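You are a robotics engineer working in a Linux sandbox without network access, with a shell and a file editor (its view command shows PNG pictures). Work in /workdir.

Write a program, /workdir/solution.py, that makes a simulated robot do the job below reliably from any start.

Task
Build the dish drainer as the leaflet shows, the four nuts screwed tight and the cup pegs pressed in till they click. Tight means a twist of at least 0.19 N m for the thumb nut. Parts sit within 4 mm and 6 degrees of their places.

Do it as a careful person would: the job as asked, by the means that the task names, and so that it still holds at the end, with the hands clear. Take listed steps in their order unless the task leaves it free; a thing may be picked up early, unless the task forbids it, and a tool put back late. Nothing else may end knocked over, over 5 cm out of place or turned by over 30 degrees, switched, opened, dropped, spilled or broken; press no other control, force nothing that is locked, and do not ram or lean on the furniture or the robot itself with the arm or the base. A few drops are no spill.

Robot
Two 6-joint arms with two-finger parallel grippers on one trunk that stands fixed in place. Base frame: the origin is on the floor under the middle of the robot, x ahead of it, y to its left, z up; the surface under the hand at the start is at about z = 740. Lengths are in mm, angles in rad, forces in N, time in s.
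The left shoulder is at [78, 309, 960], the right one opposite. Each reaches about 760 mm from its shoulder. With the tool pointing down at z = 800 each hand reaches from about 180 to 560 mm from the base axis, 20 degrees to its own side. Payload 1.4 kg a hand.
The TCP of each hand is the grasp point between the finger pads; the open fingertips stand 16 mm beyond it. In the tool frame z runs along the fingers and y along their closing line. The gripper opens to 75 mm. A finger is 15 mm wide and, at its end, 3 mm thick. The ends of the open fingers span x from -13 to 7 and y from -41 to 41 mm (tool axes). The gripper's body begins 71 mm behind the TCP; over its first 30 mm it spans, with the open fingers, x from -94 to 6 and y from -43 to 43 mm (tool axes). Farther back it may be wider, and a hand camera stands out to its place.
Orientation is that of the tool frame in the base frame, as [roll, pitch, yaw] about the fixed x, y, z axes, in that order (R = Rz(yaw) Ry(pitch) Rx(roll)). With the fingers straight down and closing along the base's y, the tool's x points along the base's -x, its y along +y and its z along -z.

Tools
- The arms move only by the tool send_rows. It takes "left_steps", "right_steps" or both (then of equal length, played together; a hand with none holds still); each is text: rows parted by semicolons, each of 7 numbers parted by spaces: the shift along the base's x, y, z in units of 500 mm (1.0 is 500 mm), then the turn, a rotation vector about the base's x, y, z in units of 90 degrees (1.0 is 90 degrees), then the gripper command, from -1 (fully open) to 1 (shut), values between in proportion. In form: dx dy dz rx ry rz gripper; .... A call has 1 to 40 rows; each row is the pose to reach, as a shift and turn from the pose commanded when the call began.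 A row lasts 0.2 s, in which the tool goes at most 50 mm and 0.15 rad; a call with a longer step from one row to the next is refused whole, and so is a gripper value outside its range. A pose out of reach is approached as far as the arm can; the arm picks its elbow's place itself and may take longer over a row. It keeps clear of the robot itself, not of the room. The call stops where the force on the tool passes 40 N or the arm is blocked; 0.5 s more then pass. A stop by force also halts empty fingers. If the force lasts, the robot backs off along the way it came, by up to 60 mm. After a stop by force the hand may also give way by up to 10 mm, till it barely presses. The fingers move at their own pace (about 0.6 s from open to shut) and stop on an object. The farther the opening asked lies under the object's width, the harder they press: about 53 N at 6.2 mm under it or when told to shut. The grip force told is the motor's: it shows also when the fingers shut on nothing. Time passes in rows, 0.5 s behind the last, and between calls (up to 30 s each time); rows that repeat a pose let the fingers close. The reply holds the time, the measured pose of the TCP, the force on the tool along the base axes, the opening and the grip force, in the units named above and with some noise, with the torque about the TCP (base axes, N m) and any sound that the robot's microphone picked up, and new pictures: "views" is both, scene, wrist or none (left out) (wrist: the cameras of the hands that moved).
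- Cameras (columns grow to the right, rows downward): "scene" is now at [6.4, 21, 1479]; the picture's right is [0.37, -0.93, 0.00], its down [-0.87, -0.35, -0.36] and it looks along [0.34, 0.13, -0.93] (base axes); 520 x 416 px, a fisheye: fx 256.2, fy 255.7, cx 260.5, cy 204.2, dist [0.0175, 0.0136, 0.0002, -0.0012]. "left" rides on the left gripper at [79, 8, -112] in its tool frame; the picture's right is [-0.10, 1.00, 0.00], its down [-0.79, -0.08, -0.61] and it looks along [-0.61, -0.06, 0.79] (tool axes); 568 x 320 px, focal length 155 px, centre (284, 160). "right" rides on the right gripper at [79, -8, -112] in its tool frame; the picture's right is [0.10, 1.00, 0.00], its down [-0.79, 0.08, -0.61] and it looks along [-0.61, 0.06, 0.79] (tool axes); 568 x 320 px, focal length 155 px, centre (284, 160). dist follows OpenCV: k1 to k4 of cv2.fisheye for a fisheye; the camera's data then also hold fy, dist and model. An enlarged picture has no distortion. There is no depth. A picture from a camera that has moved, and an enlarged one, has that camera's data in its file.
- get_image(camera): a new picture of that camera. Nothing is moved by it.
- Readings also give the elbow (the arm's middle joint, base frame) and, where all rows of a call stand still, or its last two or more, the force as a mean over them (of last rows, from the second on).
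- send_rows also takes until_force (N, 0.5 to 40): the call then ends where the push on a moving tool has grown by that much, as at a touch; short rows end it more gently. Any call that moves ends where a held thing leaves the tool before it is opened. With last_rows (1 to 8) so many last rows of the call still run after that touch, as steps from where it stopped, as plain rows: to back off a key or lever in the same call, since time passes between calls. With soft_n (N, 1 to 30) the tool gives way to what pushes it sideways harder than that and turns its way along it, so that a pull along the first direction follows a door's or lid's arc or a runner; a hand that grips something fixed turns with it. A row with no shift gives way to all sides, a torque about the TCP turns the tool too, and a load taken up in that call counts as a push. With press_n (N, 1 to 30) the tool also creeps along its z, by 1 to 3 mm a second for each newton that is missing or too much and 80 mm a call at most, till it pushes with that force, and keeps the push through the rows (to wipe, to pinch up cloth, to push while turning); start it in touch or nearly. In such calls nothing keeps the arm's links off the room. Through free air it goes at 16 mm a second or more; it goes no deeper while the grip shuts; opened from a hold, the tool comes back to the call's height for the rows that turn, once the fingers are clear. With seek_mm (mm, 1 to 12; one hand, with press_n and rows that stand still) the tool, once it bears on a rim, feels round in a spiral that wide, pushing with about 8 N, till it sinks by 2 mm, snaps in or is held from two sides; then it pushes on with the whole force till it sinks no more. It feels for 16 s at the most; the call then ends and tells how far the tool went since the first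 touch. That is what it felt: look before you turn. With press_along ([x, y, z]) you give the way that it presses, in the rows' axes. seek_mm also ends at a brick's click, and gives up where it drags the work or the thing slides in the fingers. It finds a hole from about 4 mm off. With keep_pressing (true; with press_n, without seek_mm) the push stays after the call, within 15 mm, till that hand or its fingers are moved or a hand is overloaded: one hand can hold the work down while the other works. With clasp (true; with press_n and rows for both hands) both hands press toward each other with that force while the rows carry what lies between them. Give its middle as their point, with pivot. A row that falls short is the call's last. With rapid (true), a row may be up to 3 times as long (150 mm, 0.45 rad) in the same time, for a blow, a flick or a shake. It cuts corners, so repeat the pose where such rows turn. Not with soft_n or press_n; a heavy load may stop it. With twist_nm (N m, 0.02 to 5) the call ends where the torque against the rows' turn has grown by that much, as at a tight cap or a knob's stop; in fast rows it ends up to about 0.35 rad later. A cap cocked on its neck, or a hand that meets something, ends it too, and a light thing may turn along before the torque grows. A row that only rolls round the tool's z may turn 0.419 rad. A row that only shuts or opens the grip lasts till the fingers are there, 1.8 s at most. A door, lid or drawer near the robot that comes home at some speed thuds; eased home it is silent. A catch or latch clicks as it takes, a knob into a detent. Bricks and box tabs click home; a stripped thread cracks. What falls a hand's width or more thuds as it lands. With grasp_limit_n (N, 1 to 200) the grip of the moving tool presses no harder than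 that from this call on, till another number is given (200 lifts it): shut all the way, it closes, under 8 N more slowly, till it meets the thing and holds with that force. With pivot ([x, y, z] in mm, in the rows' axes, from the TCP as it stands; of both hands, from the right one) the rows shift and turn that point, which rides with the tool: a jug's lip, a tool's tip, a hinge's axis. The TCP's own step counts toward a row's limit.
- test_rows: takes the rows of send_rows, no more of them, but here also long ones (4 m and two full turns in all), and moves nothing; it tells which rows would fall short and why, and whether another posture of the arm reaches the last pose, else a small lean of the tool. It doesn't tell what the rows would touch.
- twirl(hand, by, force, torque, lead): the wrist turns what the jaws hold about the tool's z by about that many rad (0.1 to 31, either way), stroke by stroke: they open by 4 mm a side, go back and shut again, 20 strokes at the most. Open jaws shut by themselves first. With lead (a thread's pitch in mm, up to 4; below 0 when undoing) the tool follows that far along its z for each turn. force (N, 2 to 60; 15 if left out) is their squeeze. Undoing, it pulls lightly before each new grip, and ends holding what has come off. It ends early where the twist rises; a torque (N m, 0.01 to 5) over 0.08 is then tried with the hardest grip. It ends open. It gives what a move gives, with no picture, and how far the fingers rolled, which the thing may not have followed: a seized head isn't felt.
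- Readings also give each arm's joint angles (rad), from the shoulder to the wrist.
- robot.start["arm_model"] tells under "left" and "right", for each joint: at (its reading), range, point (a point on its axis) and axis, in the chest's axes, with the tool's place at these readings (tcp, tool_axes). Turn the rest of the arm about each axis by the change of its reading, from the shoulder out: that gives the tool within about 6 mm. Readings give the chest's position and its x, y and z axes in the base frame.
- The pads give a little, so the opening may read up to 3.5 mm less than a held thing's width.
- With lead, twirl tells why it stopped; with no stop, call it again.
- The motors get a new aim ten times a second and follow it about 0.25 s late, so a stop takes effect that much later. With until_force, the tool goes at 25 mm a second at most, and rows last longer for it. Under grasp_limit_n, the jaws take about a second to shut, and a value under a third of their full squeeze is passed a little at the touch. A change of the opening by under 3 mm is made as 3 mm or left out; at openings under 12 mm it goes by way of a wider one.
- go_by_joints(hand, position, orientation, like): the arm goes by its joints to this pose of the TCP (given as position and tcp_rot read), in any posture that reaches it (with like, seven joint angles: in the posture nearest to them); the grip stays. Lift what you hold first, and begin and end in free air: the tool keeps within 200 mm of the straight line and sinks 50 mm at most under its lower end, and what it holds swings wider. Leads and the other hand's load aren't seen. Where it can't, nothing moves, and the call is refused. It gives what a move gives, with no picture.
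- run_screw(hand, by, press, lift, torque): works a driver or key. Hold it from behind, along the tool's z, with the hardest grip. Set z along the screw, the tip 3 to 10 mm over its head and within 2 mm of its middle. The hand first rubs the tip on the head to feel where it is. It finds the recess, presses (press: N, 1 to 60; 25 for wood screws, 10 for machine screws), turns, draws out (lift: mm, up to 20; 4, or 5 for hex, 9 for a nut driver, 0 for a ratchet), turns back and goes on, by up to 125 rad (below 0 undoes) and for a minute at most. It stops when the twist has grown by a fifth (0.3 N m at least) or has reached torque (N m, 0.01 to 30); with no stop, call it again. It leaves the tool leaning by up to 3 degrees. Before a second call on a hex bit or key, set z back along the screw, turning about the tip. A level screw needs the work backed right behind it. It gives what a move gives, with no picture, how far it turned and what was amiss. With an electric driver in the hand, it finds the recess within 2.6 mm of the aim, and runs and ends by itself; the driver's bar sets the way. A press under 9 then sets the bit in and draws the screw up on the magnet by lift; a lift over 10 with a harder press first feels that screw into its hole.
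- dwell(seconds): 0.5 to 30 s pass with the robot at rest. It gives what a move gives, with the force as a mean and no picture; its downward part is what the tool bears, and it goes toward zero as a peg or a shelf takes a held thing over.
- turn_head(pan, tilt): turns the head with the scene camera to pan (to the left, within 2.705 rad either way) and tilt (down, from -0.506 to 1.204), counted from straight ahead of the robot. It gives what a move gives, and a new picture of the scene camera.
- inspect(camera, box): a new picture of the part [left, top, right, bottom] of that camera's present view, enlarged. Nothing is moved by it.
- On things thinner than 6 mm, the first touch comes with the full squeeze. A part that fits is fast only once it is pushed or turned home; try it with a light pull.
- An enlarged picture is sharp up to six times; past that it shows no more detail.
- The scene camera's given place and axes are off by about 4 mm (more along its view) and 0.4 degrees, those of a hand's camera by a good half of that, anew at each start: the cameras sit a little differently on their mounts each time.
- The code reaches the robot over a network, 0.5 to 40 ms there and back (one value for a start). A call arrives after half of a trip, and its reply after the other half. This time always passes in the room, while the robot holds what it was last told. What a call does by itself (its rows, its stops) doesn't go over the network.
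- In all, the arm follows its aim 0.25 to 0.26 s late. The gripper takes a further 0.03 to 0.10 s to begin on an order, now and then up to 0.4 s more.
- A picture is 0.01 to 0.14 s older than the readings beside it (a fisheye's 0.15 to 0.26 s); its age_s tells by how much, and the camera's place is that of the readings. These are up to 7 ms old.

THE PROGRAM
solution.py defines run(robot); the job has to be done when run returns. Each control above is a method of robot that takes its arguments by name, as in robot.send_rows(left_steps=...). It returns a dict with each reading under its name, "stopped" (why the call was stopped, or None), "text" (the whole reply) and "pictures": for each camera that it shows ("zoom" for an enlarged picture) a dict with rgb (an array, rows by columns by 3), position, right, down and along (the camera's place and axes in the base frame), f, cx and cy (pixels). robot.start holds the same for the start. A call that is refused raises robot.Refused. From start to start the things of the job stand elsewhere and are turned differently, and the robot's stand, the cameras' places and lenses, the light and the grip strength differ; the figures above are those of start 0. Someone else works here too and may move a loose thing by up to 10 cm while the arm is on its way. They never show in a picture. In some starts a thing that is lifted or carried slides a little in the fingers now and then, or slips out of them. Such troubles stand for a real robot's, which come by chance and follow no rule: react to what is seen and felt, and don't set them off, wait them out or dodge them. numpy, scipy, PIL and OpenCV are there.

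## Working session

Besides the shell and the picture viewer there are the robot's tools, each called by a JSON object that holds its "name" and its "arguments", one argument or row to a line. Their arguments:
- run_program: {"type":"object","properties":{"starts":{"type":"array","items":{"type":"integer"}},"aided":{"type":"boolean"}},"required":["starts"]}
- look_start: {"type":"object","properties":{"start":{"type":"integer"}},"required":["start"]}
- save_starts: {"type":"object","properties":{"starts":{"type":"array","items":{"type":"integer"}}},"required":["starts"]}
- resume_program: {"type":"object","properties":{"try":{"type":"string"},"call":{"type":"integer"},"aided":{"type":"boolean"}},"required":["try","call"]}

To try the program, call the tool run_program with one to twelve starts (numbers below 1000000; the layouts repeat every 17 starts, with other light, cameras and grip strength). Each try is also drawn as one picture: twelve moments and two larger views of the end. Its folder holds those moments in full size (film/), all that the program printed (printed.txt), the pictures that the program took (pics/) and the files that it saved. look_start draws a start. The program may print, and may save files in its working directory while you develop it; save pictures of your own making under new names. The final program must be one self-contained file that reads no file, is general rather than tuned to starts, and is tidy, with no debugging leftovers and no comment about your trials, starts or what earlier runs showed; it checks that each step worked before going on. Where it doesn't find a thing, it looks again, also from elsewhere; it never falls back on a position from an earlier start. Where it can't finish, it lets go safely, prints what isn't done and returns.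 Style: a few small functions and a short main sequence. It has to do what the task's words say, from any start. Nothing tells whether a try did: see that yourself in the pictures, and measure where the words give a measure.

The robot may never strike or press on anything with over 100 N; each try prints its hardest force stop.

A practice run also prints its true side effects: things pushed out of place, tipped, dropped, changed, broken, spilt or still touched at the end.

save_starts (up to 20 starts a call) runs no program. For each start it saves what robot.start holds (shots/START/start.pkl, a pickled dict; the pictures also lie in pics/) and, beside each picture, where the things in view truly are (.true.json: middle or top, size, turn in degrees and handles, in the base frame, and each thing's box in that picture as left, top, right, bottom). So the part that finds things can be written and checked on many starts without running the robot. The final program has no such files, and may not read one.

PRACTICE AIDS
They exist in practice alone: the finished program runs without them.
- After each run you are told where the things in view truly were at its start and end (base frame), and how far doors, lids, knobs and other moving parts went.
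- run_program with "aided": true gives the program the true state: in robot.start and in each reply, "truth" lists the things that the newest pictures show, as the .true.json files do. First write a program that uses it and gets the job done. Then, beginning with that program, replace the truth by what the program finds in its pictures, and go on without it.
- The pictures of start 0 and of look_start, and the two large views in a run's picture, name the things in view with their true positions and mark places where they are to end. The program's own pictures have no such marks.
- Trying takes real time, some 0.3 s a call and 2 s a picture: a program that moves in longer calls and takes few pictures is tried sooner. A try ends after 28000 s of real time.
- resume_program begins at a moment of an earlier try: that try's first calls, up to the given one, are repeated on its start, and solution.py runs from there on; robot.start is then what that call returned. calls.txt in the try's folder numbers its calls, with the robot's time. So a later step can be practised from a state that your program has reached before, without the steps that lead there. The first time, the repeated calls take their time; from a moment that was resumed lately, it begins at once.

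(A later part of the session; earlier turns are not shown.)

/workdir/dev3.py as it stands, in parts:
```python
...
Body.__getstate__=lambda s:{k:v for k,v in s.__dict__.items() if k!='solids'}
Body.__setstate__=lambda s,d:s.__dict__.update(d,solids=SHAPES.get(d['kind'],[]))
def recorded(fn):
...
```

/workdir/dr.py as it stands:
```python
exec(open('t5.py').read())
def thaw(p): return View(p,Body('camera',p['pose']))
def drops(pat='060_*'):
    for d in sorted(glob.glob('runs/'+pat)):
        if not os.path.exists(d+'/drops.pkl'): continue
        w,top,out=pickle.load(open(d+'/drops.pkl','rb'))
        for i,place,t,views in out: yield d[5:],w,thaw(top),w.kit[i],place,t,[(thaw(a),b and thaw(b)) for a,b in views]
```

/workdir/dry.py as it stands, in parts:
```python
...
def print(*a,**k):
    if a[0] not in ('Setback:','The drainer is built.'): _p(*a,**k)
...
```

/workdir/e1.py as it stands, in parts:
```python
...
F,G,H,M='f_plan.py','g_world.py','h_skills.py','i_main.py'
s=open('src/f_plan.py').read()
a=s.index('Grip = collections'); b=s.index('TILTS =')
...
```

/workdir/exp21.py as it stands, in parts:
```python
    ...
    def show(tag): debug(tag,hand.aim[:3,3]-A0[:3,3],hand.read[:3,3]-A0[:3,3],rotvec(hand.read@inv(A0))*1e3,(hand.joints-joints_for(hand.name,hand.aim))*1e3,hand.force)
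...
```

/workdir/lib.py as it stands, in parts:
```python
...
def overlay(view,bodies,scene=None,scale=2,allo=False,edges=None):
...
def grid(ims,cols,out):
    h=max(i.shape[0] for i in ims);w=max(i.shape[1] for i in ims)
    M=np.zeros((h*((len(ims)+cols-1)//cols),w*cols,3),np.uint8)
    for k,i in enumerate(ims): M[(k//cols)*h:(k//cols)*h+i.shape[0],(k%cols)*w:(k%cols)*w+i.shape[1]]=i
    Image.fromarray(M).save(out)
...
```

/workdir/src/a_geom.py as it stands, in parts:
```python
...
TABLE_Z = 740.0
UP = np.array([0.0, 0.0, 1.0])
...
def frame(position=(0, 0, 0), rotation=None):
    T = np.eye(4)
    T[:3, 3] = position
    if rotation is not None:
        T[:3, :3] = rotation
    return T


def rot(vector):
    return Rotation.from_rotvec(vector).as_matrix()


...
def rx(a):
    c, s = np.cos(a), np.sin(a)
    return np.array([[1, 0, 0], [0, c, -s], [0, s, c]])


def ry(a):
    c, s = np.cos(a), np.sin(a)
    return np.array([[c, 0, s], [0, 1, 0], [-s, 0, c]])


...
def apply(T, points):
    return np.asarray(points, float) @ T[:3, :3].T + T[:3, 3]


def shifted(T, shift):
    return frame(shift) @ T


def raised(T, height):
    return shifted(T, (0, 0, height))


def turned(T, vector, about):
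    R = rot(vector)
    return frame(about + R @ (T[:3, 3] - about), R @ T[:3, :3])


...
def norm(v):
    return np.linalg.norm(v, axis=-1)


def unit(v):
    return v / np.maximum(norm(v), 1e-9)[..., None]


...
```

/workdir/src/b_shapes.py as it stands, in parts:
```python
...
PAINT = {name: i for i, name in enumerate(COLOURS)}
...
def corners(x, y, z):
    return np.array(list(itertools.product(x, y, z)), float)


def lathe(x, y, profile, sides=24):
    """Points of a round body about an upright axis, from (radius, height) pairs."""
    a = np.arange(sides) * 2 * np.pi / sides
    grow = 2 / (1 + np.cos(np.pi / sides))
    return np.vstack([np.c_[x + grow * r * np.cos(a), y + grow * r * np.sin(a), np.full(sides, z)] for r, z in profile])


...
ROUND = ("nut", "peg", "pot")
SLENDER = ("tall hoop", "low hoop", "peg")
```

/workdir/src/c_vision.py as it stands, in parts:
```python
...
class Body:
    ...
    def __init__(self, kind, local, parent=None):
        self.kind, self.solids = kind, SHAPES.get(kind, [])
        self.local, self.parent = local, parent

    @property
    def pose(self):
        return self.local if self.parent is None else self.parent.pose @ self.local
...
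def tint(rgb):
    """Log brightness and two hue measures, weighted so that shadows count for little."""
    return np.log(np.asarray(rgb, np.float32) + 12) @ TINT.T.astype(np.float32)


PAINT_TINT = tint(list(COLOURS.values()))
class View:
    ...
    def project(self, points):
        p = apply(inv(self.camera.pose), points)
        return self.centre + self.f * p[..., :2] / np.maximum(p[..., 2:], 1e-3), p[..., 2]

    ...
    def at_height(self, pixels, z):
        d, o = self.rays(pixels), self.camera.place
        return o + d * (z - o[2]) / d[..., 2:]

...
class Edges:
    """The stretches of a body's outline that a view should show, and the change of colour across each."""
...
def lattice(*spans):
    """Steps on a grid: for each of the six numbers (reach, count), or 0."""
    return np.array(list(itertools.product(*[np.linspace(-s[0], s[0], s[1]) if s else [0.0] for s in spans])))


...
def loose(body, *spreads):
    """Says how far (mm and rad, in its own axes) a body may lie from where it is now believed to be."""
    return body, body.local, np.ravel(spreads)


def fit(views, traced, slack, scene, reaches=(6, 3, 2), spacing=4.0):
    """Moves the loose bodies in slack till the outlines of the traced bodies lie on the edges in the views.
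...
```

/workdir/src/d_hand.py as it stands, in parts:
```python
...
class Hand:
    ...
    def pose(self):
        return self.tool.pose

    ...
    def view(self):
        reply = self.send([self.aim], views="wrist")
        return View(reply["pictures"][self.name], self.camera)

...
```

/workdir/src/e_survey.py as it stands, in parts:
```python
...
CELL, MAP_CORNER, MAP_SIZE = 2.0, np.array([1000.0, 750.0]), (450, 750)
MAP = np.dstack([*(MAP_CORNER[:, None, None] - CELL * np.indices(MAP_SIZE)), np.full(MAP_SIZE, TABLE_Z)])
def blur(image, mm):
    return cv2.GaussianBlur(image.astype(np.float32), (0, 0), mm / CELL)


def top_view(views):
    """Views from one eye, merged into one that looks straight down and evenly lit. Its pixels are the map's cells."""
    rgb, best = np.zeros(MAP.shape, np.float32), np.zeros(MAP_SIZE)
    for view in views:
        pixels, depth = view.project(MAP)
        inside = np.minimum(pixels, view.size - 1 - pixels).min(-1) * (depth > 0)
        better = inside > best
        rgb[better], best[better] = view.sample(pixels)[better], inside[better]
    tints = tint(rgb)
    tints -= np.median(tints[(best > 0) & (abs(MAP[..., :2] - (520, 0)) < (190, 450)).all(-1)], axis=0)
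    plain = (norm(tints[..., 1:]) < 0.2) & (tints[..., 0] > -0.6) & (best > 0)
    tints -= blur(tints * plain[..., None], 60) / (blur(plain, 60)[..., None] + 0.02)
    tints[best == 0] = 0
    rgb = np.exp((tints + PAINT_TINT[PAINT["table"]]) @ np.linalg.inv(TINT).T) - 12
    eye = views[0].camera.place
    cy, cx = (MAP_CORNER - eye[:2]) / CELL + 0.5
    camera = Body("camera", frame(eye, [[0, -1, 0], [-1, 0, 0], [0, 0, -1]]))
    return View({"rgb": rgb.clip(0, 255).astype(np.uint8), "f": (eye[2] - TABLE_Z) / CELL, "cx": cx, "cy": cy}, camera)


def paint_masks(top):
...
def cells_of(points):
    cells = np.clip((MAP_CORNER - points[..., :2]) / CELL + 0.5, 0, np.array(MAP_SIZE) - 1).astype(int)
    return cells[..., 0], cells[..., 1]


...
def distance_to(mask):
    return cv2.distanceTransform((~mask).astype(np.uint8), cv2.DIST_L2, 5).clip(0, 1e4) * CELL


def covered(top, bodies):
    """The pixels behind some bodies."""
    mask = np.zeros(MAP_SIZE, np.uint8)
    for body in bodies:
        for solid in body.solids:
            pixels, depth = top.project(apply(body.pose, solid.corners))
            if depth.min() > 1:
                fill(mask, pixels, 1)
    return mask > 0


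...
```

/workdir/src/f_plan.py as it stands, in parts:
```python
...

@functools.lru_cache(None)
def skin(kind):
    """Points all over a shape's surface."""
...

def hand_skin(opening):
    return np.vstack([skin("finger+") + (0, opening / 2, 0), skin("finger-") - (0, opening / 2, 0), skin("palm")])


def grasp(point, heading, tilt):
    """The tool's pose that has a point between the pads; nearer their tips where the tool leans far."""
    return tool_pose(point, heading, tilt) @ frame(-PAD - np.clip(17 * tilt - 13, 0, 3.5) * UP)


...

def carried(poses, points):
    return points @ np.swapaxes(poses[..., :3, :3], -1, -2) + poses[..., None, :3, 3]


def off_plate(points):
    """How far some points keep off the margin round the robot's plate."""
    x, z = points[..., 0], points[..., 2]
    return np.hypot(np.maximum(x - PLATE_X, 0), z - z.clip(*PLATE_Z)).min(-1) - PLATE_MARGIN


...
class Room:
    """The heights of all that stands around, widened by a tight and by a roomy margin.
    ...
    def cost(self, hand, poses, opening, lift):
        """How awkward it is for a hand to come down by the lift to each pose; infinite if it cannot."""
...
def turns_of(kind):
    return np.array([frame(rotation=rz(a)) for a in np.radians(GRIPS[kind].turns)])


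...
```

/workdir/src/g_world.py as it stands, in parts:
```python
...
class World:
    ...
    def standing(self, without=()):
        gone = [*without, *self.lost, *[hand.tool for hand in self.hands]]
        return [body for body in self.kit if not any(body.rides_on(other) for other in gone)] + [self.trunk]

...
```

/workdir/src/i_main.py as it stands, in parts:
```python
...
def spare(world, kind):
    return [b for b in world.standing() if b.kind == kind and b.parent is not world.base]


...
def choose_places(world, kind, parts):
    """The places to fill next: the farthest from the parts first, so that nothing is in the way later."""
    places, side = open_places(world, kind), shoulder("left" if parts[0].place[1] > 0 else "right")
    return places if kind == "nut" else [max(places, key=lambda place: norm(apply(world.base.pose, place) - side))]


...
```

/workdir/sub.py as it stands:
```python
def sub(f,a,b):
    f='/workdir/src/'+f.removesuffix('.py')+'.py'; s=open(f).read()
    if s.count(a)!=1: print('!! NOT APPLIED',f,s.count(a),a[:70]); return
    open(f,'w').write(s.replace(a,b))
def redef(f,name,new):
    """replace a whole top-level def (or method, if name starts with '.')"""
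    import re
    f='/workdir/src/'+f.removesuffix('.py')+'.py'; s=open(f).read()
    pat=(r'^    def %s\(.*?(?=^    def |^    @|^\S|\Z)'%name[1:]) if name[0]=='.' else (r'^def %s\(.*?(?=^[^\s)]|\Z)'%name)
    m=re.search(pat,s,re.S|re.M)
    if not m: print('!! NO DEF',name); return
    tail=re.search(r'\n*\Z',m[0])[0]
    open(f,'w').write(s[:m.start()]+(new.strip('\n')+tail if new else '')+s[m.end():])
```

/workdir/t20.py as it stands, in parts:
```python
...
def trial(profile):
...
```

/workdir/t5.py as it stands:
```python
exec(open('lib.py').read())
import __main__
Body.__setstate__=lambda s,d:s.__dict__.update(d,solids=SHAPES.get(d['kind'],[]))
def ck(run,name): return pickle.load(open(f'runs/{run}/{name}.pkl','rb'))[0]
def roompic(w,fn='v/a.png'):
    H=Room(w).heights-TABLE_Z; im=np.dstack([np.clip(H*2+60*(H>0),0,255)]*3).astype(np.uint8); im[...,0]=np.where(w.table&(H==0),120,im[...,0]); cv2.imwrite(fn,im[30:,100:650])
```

View /workdir/v/a.png

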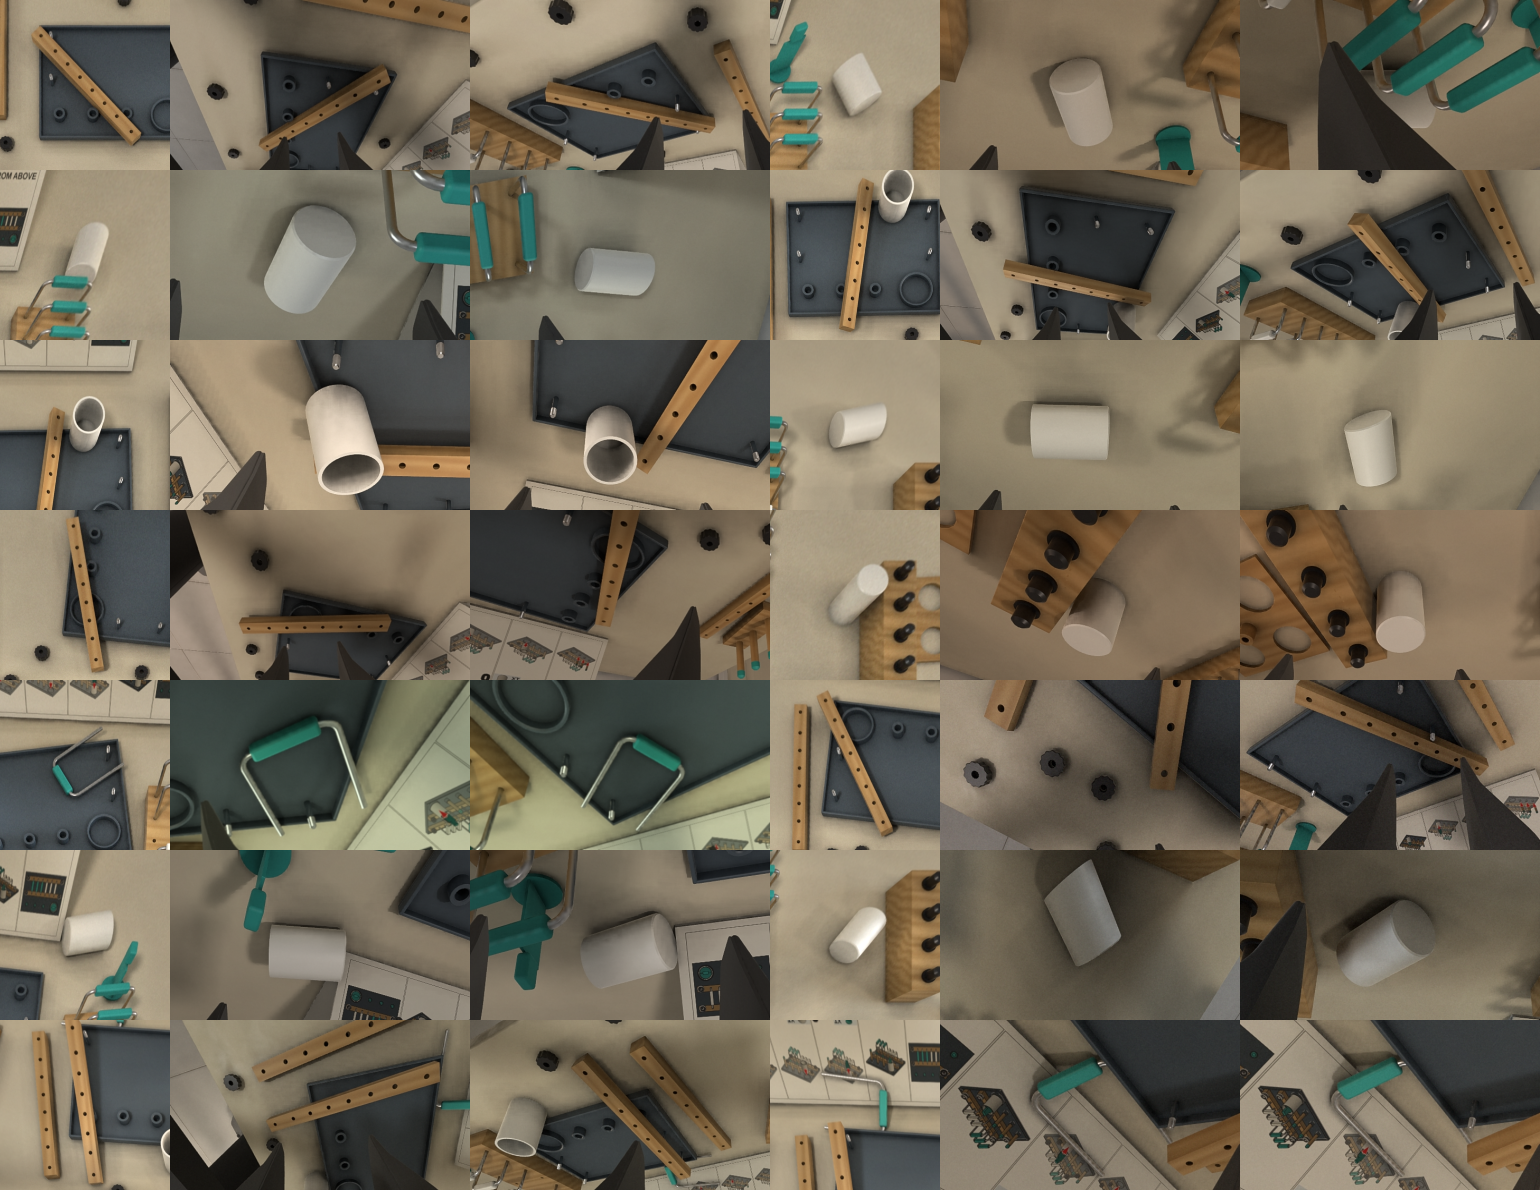

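```bash
cd /workdir; cat > t54.py <<'E'
exec(open('t5.py').read())
for d in sorted(glob.glob('runs/059_*'))+sorted(glob.glob('runs/058_*'))[:7]:
    out=[]
    for n in (3,2,1):
        if not os.path.exists(f'{d}/tall_hoop{n}.pkl'): continue
        w=ck(d[5:],f'tall_hoop{n}'); parts=spare(w,'tall hoop'); part=parts[0]; room=Room(w,[part]); goal=w.base.pose@frame(choose_places(w,'tall hoop',parts)[0])
        def best(holds): 
            P=goal@turns_of('tall hoop')[:,None]@np.array(holds); return min(room.cost(h,P.reshape(-1,4,4),20,35).min() for h in w.hands)
        neg=best([grasp((0,y,95),0,np.radians(t)) for y in (-40,40) for t in (-45,-50)])
        pos=best([grasp((0,y,95),0,np.radians(t)) for y in (-40,40) for t in (70,75)])
        sl=best([frame((0,0,114.5),ry(s*np.pi/2))@grasp((0,0,0),h,np.radians(t)) for s in (1,) for h in (np.pi/2,-np.pi/2) for t in (-20,-10,0,15,30,40)])
        out.append(f'{neg:.1f} {pos:.1f} {sl:.1f}')
    print(d[5:],' | '.join(out))
E
python t54.py
```

```text
059_start139 inf 0.0 0.0 | inf 0.3 0.0 | inf 0.3 0.1
059_start144 0.0 0.0 0.0 | inf 0.3 0.0 | inf 0.3 0.1
059_start145 0.0 0.0 0.0 | inf 0.3 0.0 | inf 0.3 0.0
059_start150 0.0 0.0 0.0 | inf 0.3 0.0 | inf 0.3 0.0
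059_start157 0.0 0.0 0.0 | inf 0.3 0.0 | inf 0.3 0.1
059_start159 inf 0.0 inf | inf 1.6 inf | inf inf inf
059_start160 0.1 0.0 0.0 | inf 0.3 0.1 | inf 0.3 0.4
059_start161 0.0 0.0 0.0 | inf 0.3 0.0 | inf 0.3 0.1
059_start162 0.0 0.0 0.0 | inf 0.3 0.0 | inf 0.3 0.0
059_start165 0.1 0.0 0.2 | inf 0.3 0.5 | 0.4 0.3 0.9
059_start167 
059_start168 inf 0.0 0.0 | inf 0.3 0.0 | inf 0.3 0.0
058_start136 0.4 0.0 0.1 | inf 0.3 0.4 | 0.5 0.3 inf
058_start137 0.4 0.0 0.3 | inf 0.3 0.6 | 0.3 0.3 inf
058_start138 0.0 0.0 0.0 | inf 0.3 0.0 | inf 0.3 0.0
058_start139 
058_start141 0.0 0.0 0.0 | inf 0.3 0.0 | inf 0.3 0.1Traceback (most recent call last):
  File "/workdir/t54.py", line 6, in <module>
    w=ck(d[5:],f'tall_hoop{n}'); parts=spare(w,'tall hoop'); part=parts[0]; room=Room(w,[part]); goal=w.base.pose@frame(choose_places(w,'tall hoop',parts)[0])
                                                                  ~~~~~^^^
IndexError: list index out of range
```

```bash
cd /workdir; python - <<'E'
exec(open('sub.py').read())
sub('c_vision','''        self.local, self.parent = local, parent

    @property
    def pose''','''        self.local, self.parent, self.fallen = local, parent, False

    @property
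    def pose''')
sub('e_survey','''def top_view(views):
    """Views from one eye, merged into one that looks straight down and evenly lit. Its pixels are the map's cells."""
''','''def top_view(views, table=(abs(MAP[..., :2] - (520, 0)) < (190, 450)).all(-1)):
    """Views from one eye, merged into one that looks straight down and evenly lit. Its pixels are the map's cells."""
''')
sub('e_survey','''tints[(best > 0) & (abs(MAP[..., :2] - (520, 0)) < (190, 450)).all(-1)]''','''tints[(best > 0) & table]''')
sub('e_survey','''def covered(top, bodies):
    """The pixels behind some bodies."""
    mask = np.zeros(MAP_SIZE, np.uint8)
    for body in bodies:
        for solid in body.solids:
            pixels, depth = top.project(apply(body.pose, solid.corners))
            if depth.min() > 1:
''','''def covered(top, bodies, paints=PAINT.values()):
    """The pixels behind some bodies, or behind their pieces of some paints."""
    mask = np.zeros(MAP_SIZE, np.uint8)
    for body in bodies:
        for solid in body.solids:
            pixels, depth = top.project(apply(body.pose, solid.corners))
            if depth.min() > 1 and solid.paint in paints:
''')
s=open('src/f_plan.py').read()
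i=s.index('@functools.lru_cache(None)\ndef skin'); j=s.index('def hand_skin'); skin=s[i:j]; s=s[:i]+s[j:]
i=s.index('def carried'); j=s.index('def off_plate'); car=s[i:j]; s=s[:i]+s[j:]
open('src/f_plan.py','w').write(s)
sub('a_geom','def shifted(',car+'def shifted(')
sub('b_shapes','SLENDER = ("tall hoop", "low hoop", "peg")\n','SLENDER = ("tall hoop", "low hoop", "peg")\n\n\n'+skin.rstrip()+'\n')
open('src/e_survey.py','a').write('''def evidence(top, paint, known):
    """How much each pixel speaks for something of a paint that is not among the known bodies."""
    bright, warm, green = np.moveaxis(tint(top.rgb) - PAINT_TINT[PAINT["table"]], -1, 0)
    pale = (abs(warm + 0.35) < 0.25) & (abs(green) < 0.25) & (bright > -0.45)
    thin = np.maximum(*[cv2.morphologyEx(bright, kind, np.ones((6, 6), np.uint8)) for kind in (cv2.MORPH_TOPHAT, cv2.MORPH_BLACKHAT)])
    mask = {**paint_masks(top), PAINT["white"]: pale, PAINT["chalk"]: pale, PAINT["steel"]: thin > 0.15}[paint]
    return mask * np.where(distance_to(covered(top, known, [paint, PAINT["robot"]])) < 6, 0.4, 1)


def tumbled_poses(tops, part, known, count):
    """The poses, turned any way, that lay a part best on its paints in some views from above, and not far from where it was."""
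    rng, main, points = np.random.default_rng(0), part.solids[0], skin(part.kind)
    half, points = np.ptp(main.corners, axis=0) / 2, rng.permutation(points - main.centre)
    inner = (abs(points) < half + 0.1).all(1)
    groups = [(main.paint, points[inner][:40], 1), (main.paint, points[inner][:40] * (1 + 8 / half), -0.6)]
    groups += [(PAINT["steel"], points[~inner][:40], 0.6)] * (not inner.all())
    maps = [{paint: evidence(top, paint, known) for paint, _, _ in groups} for top in tops]

    def rate(poses, mm):
        score = -norm(poses[:, :2, 3] - part.place[:2]) / 3000 - np.maximum(TABLE_Z - 3 - carried(poses, points[:60])[..., 2].min(1), 0) / 50
        for (top, seen), (paint, probes, weight) in itertools.product(zip(tops, maps), groups):
            rays = carried(poses, probes) - top.camera.place
            cells = cells_of(top.camera.place + rays * (TABLE_Z - top.camera.place[2]) / np.minimum(rays[..., 2:], -1))
            score += weight * blur(seen[paint], mm)[cells].mean(1) / len(tops)
        return score

    weights = blur(maps[0][main.paint], 4).ravel() ** 3 * np.exp(-norm(MAP - part.place).ravel() / 120) + 1e-12
    pixels = np.column_stack(np.unravel_index(rng.choice(weights.size, 40000, p=weights / weights.sum()), MAP_SIZE))[:, ::-1]
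    poses = np.tile(np.eye(4), (len(pixels), 1, 1))
    poses[:, :3, :3] = Rotation.from_quat(rng.normal(size=(len(pixels), 4))).as_matrix()
    poses[:, :3, 3] = tops[0].at_height(pixels, TABLE_Z + 130 * rng.random((len(pixels), 1)) ** 2)
    for keep, mm in zip((600, 400, 300, 200, 150, 100, 80, 60, 50, 40), np.geomspace(10, 1.5, 10)):
        poses = poses[np.argsort(-rate(poses, mm))[:keep]]
        steps = rng.normal(size=(keep * 30, 6)) * mm * rng.random((keep * 30, 1)) * np.r_[2, 2, 2, 3 / (half.max() + 20 - half)]
        steps[::30], trials = 0, np.repeat(poses, 30, 0)
        trials[:, :3, 3] += steps[:, :3]
        trials[:, :3, :3] = trials[:, :3, :3] @ rot(steps[:, 3:])
        poses = trials[30 * np.arange(keep) + rate(trials, mm).reshape(keep, 30).argmax(1)]
    poses, chosen = poses[np.argsort(-rate(poses, 1.5))] @ frame(-main.centre), []
    for pose in poses:
        if all(norm(apply(pose, skin(part.kind)).mean(0) - apply(other, skin(part.kind)).mean(0)) > 4 for other in chosen):
            chosen.append(pose)
    return chosen[:count]


def find_tumbled(tops, views, part, known):
    """Fits a part, in whatever pose, to some views. Returns the share of its outline that they show."""
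    trials, flip = [], frame(2 * part.solids[0].centre, rx(np.pi))
    for pose in tumbled_poses(tops, part, known, 6):
        for part.local in [pose] + [pose @ flip] * (part.kind == "pot") + [pose @ turned(np.eye(4), (np.pi / 2, 0, 0), part.solids[0].centre)] * (part.kind == "rail"):
            cameras = [loose(camera, 1.5, 1.5, 1.5, 0.005, 0.005, 0.005) for camera in {view.camera for view in views}]
            share = fit(views, [part], [loose(part, 6, 6, 6, 0.15, 0.15, 0.15)] + cameras, known + [part], (6, 4, 3, 2))[0][part]
            length = sum(len(Edges(part, view, known + [part]).points) for view in views)
            trials.append(((share - 0.4) * length, share, part.local))
            for camera, before, _ in cameras:
                camera.local = before
    _, share, part.local = max(trials, key=lambda trial: trial[0])
    return share


''')
E
tail -c 300 src/b_shapes.py | cat -A | tail -4
sed -i "s/Body.__setstate__=lambda s,d:s.__dict__.update(d,solids=/Body.__setstate__=lambda s,d:s.__dict__.update({'fallen':False,**d},solids=/" dev3.py t5.py rp.py
cat > t55.py <<'E'
exec(open('dr.py').read())
import time
rows=[]
for run,w,top,part,place,t,views in drops(*sys.argv[1:2]):
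    if len(sys.argv)>2 and sys.argv[2] not in part.kind: continue
    t0=time.time(); part.local=frame(place); known=w.standing(); mid=lambda T:apply(T,(0,0,NAMES[part.kind][1])) 
    NAMES={'rail':(0,10),'tall hoop':(0,61),'pot':(0,40)}
    g=tumbled_poses([top],part,known,1)[0]; e0=norm((mid(g)-t['centre'])[:2]); t1=time.time()-t0
    tops=[top]; V=[]
    for v,z in views:
        z=z or v; z.camera=v.camera; bare=w.table&~covered(top_view([v]),known); tops.append(top_view([v],bare)); V+=[z]
    share=find_tumbled(tops,V,part,known)
    tilt=np.degrees(np.arccos(part.pose[2,2])); e=mid(part.pose)-t['centre']
    print(run,part.kind,'first %.0f'%e0,'share %.2f'%share,e.round(1),'tilt %.0f/%d'%(tilt,t['tilt']),'%.1f %.1fs'%(t1,time.time()-t0),flush=True)
    rows+=[cv2.resize(overlay(z,[part],known+[part],2),(380,214),interpolation=cv2.INTER_AREA) for z in V[:1]]
grid(rows,4,'v/a.png')
E
python t55.py
```

```text
    points = np.vstack(points)$
    return points[np.unique(np.round(points / 4), axis=0, return_index=True)[1]]$
$
$
060_start0 rail first 21 share 0.98 [-0.5 -0.9 -1.2] tilt 179/0 0.6 3.8s
060_start0 pot first 24 share 0.72 [ 0.9  2.9 -0.4] tilt 91/90 0.6 3.5s
060_start1 pot first 4 share 0.30 [-8.7 -5.5 18.4] tilt 126/90 0.6 3.5s
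060_start10 pot first 136 share 0.00 [232.  -78.5  37.6] tilt 157/0 0.6 3.4s
060_start11 rail first 4 share 0.87 [ 0.7 -1.1 -1.6] tilt 157/23 0.6 3.7s
060_start11 pot first 7 share 0.94 [-1.3 -1.1 -0.2] tilt 15/15 0.6 3.5s
060_start13 pot first 21 share 0.19 [-11.9 -10.1  21. ] tilt 136/90 0.6 3.4s
060_start2 pot first 10 share 0.91 [ 1.1 -0.4 -0.9] tilt 1/0 0.6 3.5s
060_start3 rail first 4 share 0.93 [-0.4  0.3 -2.6] tilt 177/2 0.6 3.5s
060_start3 pot first 17 share 0.00 [-67.3 242.7  44.2] tilt 118/180 0.6 3.3s
060_start4 tall hoop first 31 share 0.98 [ 2.4 -0.5 -0.9] tilt 94/95 0.8 4.0s
060_start4 pot first 13 share 0.93 [ 1.5 -4.6 -2.7] tilt 1/0 0.6 3.4s
060_start6 rail first 7 share 0.96 [ 2.9  1.6 -2.6] tilt 178/2 0.6 3.5s
060_start6 pot first 10 share 0.33 [-16.4 -10.4  23.5] tilt 131/90 0.6 3.3s
060_start7 pot first 10 share 0.40 [1.2 4.  9.9] tilt 107/90 0.6 3.4s
060_start8 rail first 26 share 0.99 [-0.6  2.4 -2.4] tilt 12/12 0.6 3.6s
060_start8 tall hoop first 2 share 0.59 [-22.6 -96.6  25.3] tilt 118/94 0.8 4.3s
060_start8 pot first 45 share 0.03 [122.9   3.6   6.9] tilt 171/0 0.6 3.3s
```

```bash
cd /workdir; cat > t56.py <<'E'
exec(open('dr.py').read())
rows=[]
for run,w,top,part,place,t,views in drops():
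    if part.kind!='pot' or run[9:] not in ('1','10','13','3','6','8'): continue
    known=w.standing(); tops=[top]+[top_view([v],w.table&~covered(top_view([v]),known)) for v,z in views]; row=[]
    for T in tops:
        p=T.project(np.array(t['centre']))[0].astype(int).clip(0,(749,449)); r=62
        cut=lambda im:cv2.copyMakeBorder(im,r,r,r,r,0)[p[1]:p[1]+2*r,p[0]:p[0]+2*r]
        warm=(tint(T.rgb)-PAINT_TINT[0])[...,1]; g=lambda m:np.dstack([(m.clip(0,1)*255).astype(np.uint8)]*3)
        row+=[cut(T.rgb),cut(g(.3-warm*2)),cut(g(evidence(T,PAINT['white'],known)))]
    rows.append(np.hstack(row))
grid(rows,1,'v/a.png')
E
python t56.py
```

```text
(no output)
```

View /workdir/v/a.png

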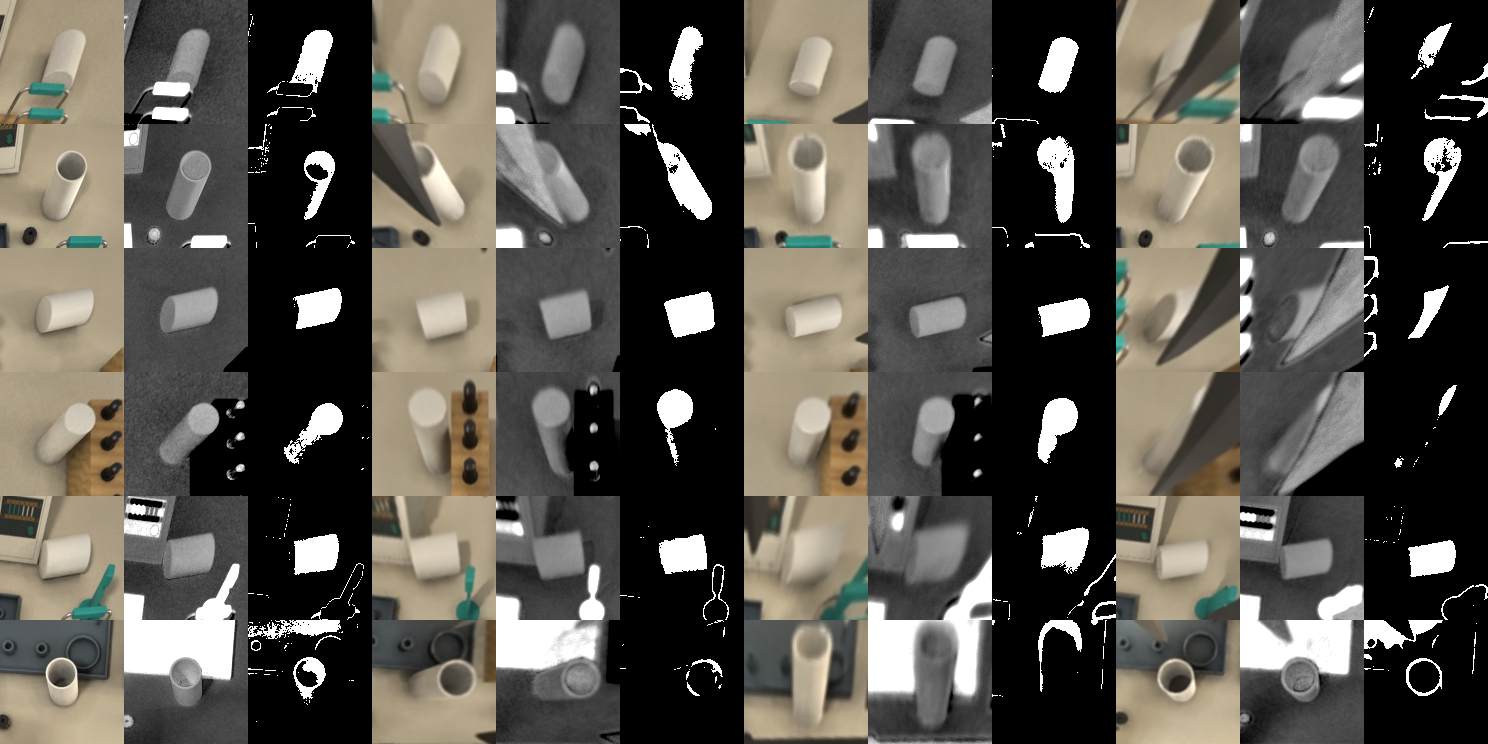

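```bash
cd /workdir; python - <<'E'
exec(open('sub.py').read())
sub('e_survey','pale = (abs(warm + 0.35) < 0.25) & (abs(green) < 0.25) & (bright > -0.45)','pale = np.clip(-warm / 0.07 - 0.3, 0, 1) * (warm > -0.35) * (abs(green) < 0.2) * (bright > -0.8)')
E
python t55.py '060_*' pot
```

```text
060_start0 pot first 6 share 0.74 [ 0.6  2.9 -0.3] tilt 91/90 0.6 3.3s
060_start1 pot first 29 share 0.85 [-5.9 -6.9 -3. ] tilt 92/90 0.6 3.3s
060_start10 pot first 3 share 0.86 [ 2.  -2.6 -1.9] tilt 0/0 0.5 3.1s
060_start11 pot first 7 share 0.94 [-1.1 -2.  -0.1] tilt 15/15 0.6 3.2s
060_start13 pot first 20 share 0.25 [-19.4  -7.3  24.1] tilt 130/90 0.6 3.4s
060_start2 pot first 16 share 0.86 [ 0.8 -0.7 -0.3] tilt 1/0 0.5 3.3s
060_start3 pot first 3 share 0.00 [-66.  250.1  34.7] tilt 56/180 0.6 3.3s
060_start4 pot first 9 share 0.92 [ 1.  -4.7 -2.1] tilt 0/0 0.5 3.2s
060_start6 pot first 42 share 0.32 [-14.5  -8.1  22.6] tilt 129/90 0.6 3.3s
060_start7 pot first 7 share 0.97 [ 2.7 -4.4 -1.7] tilt 90/90 0.6 3.2s
060_start8 pot first 12 share 1.00 [ 0.7 -1.7 -0.3] tilt 1/0 0.6 3.4s
```

```bash
cd /workdir; python - <<'E'
exec(open('sub.py').read())
redef('e_survey','find_tumbled','''
def settled(kind, pose):
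    """The pose in which a part rests on the table, on the side that is lowest now."""
    up, middle = pose[2, :3], apply(pose, skin(kind).mean(0))
    sides = [UP, unit(up * (1, 1, 0))] if kind in ROUND else np.eye(3)
    side = max(sides, key=lambda side: abs(side @ up))
    side = pose[:3, :3] @ side * np.sign(side @ up)
    pose = turned(pose, unit(np.cross(side, UP)) * np.arccos(min(side[2], 1)), middle)
    return raised(pose, TABLE_Z - apply(pose, skin(kind))[:, 2].min())


def find_tumbled(tops, views, part, known):
    """Fits a part, in whatever pose, to some views. Returns the share of its outline that they show."""
    trials, centre = [], part.solids[0].centre
    alike = [turned(np.eye(4), (angle, 0, 0), centre) for angle in {"pot": (0, np.pi), "rail": (0, np.pi / 2)}.get(part.kind, [0])]
    guesses = tumbled_poses(tops, part, known, 5)
    for guess, turn in itertools.product(guesses + [settled(part.kind, pose) for pose in guesses], alike):
        part.local, cameras = guess @ turn, [loose(view.camera, 1.5, 1.5, 1.5, 0.005, 0.005, 0.005) for view in views]
        share = fit(views, [part], [loose(part, 6, 6, 6, 0.15, 0.15, 0.15)] + cameras, known + [part], (6, 4, 3, 2))[0][part]
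        length = sum(len(Edges(part, view, known + [part]).points) for view in views)
        trials.append(((share - 0.4) * length, share, part.local))
        for camera, before, _ in cameras:
            camera.local = before
    _, share, part.local = max(trials, key=lambda trial: trial[0])
    return share
''')
sub('e_survey','score = -norm(poses[:, :2, 3] - part.place[:2]) / 3000 -','score = -norm(poses[:, :2, 3] - part.place[:2]) / 1500 -')
E
sed -i 's/t1=time.time()-t0$/t1=time.time()-t0; part.local=g/' t55.py; python t55.py
```

```text
060_start0 rail first 2 share 0.98 [-0.5 -0.8 -1. ] tilt 179/0 0.6 4.1s
060_start0 pot first 43 share 0.74 [ 0.7  2.9 -0.6] tilt 91/90 0.6 3.5s
060_start1 pot first 39 share 0.85 [-5.7 -6.5 -3.7] tilt 92/90 0.5 3.5s
060_start10 pot first 16 share 0.86 [ 2.2 -2.6 -2.1] tilt 0/0 0.6 3.6s
060_start11 rail first 8 share 0.66 [ 0.4 -1.4 -2.4] tilt 179/23 0.6 4.0s
060_start11 pot first 3 share 0.92 [-1.5 -2.2  0.3] tilt 15/15 0.6 3.2s
060_start13 pot first 53 share 0.37 [-13.1  -5.8  -0.2] tilt 90/90 0.6 3.5s
060_start2 pot first 12 share 0.88 [ 0.5 -0.8 -0.6] tilt 1/0 0.6 3.8s
060_start3 rail first 8 share 0.98 [ 0.3  0.1 -3.5] tilt 177/2 0.6 3.8s
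060_start3 pot first 8 share 0.61 [-2.9  0.  -1.6] tilt 179/180 0.6 3.7s
060_start4 tall hoop first 24 share 0.98 [ 2.5 -0.7 -0.9] tilt 94/95 0.8 4.3s
060_start4 pot first 14 share 0.90 [ 0.4 -4.3 -1.9] tilt 0/0 0.5 3.7s
060_start6 rail first 7 share 0.96 [ 3.   1.7 -2.3] tilt 178/2 0.6 4.0s
060_start6 pot first 31 share 0.32 [-15.2 -11.4  24.2] tilt 135/90 0.6 3.7s
060_start7 pot first 48 share 0.84 [ 2.4 -4.5 -0.9] tilt 90/90 0.6 3.7s
060_start8 rail first 15 share 0.99 [-0.3  2.2 -2.3] tilt 168/12 0.6 3.9s
060_start8 tall hoop first 19 share 0.72 [ 27.1 -92.5 -17. ] tilt 91/94 0.8 4.2s
060_start8 pot first 4 share 1.00 [ 0.6 -1.8 -0.4] tilt 1/0 0.5 3.7s
```

```bash
cd /workdir; python - <<'E'
exec(open('sub.py').read())
redef('e_survey','tumbled_poses','''
def pose_rating(tops, part, known):
    """A function that tells for many poses of a part's main piece how well its outline runs round its paint in some views
    from above, and a hoop's wire along something thin."""
    main, ways = part.solids[0], lathe(0, 0, [(1, 0)], 12)[:, :2]
    tips = main.corners[np.unique((main.corners @ lattice(*[(1, 3)] * 3).T).argmax(0))] - main.centre
    wire = skin(part.kind)[skin(part.kind)[:, 2] < main.corners[:, 2].min() - 5][::4] - main.centre
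    maps = [[evidence(top, paint, known) for paint in (main.paint, PAINT["steel"])] for top in tops]

    def on_map(top, poses, points):
        rays = carried(poses, points) - top.camera.place
        return top.camera.place[:2] + rays[..., :2] * (TABLE_Z - top.camera.place[2]) / np.minimum(rays[..., 2:], -1)

    def rate(poses, mm):
        score = np.minimum(carried(poses, np.vstack([tips, wire]))[..., 2].min(1) - TABLE_Z + 3, 0) / 50
        for top, (paint, steel) in zip(tops, maps):
            points, paint = on_map(top, poses, tips), blur(paint, mm)
            ring = np.take_along_axis(points, (points @ ways.T).argmax(1)[..., None], 1)
            run = np.roll(ring, -1, 1) - ring
            out = unit(run)[..., ::-1] * (1, -1) * (3 + mm / 2)
            step = sum(paint[cells_of(ring + u * run - out)] - paint[cells_of(ring + u * run + out)] for u in (0.17, 0.5, 0.83))
            score += np.average(step, 1, norm(run) + 1e-6) / 3 / len(tops)
            score += 0.6 * blur(steel, mm)[cells_of(on_map(top, poses, wire))].sum(1) / max(len(wire), 1) / len(tops)
        return score - norm(poses[:, :2, 3] - part.place[:2]) / 2500

    return rate


def tumbled_poses(tops, part, known, count):
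    """The best rated poses of a part that may lie any way round, not far from where it was."""
    rng, main, rate = np.random.default_rng(0), part.solids[0], pose_rating(tops, part, known)
    weights = blur(evidence(tops[0], main.paint, known), 4).ravel() ** 3 * np.exp(-norm(MAP - part.place).ravel() / 80) + 1e-15
    spots = MAP.reshape(-1, 3)[rng.choice(weights.size, 40000, p=weights / weights.sum())]
    poses, half = np.tile(np.eye(4), (len(spots), 1, 1)), np.ptp(main.corners, axis=0) / 2
    poses[:, :3, :3] = Rotation.from_quat(rng.normal(size=(len(spots), 4))).as_matrix()
    poses[:, :3, 3] = tops[0].at_height(tops[0].project(spots)[0], TABLE_Z + 130 * rng.random((len(spots), 1)) ** 2)
    for keep, mm in zip((600, 500, 400, 300, 250, 200, 150, 120, 100, 80, 60, 50), np.geomspace(8, 1.5, 12)):
        poses = poses[np.argsort(-rate(poses, mm))[:keep]]
        steps = rng.normal(size=(keep * 40, 6)) * mm * rng.random((keep * 40, 1)) * np.r_[3, 3, 3, 5 / (half.max() + 25 - half)[::-1]]
        steps[::40], trials = 0, np.repeat(poses, 40, 0)
        trials[:, :3, 3] += steps[:, :3]
        trials[:, :3, :3] = trials[:, :3, :3] @ rot(steps[:, 3:])
        poses = trials[40 * np.arange(keep) + rate(trials, mm).reshape(keep, 40).argmax(1)]
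    poses, chosen = poses[np.argsort(-rate(poses, 1.5))] @ frame(-main.centre), []
    for pose in poses:
        if all(norm(apply(pose, skin(part.kind)).mean(0) - apply(other, skin(part.kind)).mean(0)) > 4 for other in chosen):
            chosen.append(pose)
    return chosen[:count]
''')
sub('e_survey','np.r_[3, 3, 3, 5 / (half.max() + 25 - half)[::-1]]','np.r_[3, 3, 3, 5 / levers]')
sub('e_survey','''    poses, half = np.tile(np.eye(4), (len(spots), 1, 1)), np.ptp(main.corners, axis=0) / 2
''','''    poses, levers = np.tile(np.eye(4), (len(spots), 1, 1)), [norm(np.cross(axis, skin(part.kind) - main.centre)).max() for axis in np.eye(3)]
''')
sub('e_survey','np.r_[3, 3, 3, 5 / levers]','np.r_[3, 3, 3, 5 / np.array(levers)]')
E
python t55.py
```

```text
060_start0 rail first 2 share 0.99 [-0.5 -1.1 -1.2] tilt 0/0 0.6 4.1s
060_start0 pot first 42 share 0.74 [ 0.7  3.2 -0.3] tilt 91/90 0.7 4.0s
060_start1 pot first 41 share 0.85 [-4.9 -7.1 -4.1] tilt 92/90 0.6 4.0s
060_start10 pot first 2 share 0.86 [ 1.7 -2.6 -1.8] tilt 0/0 0.7 4.0s
060_start11 rail first 10 share 0.87 [ 1.1 -1.2 -1.6] tilt 157/23 0.5 3.9s
060_start11 pot first 12 share 0.89 [-2.1 -2.5  0.8] tilt 15/15 0.7 3.7s
060_start13 pot first 14 share 0.69 [ -7.1 -10.8  -4.7] tilt 91/90 0.6 3.9s
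060_start2 pot first 34 share 0.88 [ 0.2 -0.8 -0.6] tilt 1/0 0.7 3.8s
060_start3 rail first 4 share 0.98 [ 0.9  0.1 -3.8] tilt 174/2 0.5 3.7s
060_start3 pot first 20 share 0.62 [-1.7  0.  -1.8] tilt 179/180 0.7 3.7s
060_start4 tall hoop first 5 share 0.97 [ 2.7 -0.  -1.3] tilt 94/95 1.0 4.7s
060_start4 pot first 7 share 0.90 [-0.2 -4.  -1.9] tilt 0/0 0.6 4.0s
060_start6 rail first 1 share 0.97 [ 2.9  1.3 -2.5] tilt 3/2 0.5 3.9s
060_start6 pot first 7 share 0.88 [ 2.  -3.  -1.7] tilt 90/90 0.7 4.0s
060_start7 pot first 8 share 0.85 [ 2.4 -4.2 -0.6] tilt 90/90 0.6 3.5s
060_start8 rail first 7 share 0.99 [-0.4  2.1 -2.4] tilt 12/12 0.5 3.8s
060_start8 tall hoop first 25 share 0.63 [-28.9 -96.   32.4] tilt 121/94 0.9 4.8s
060_start8 pot first 31 share 1.00 [ 0.3 -1.6 -0.6] tilt 1/0 0.6 3.6s
```

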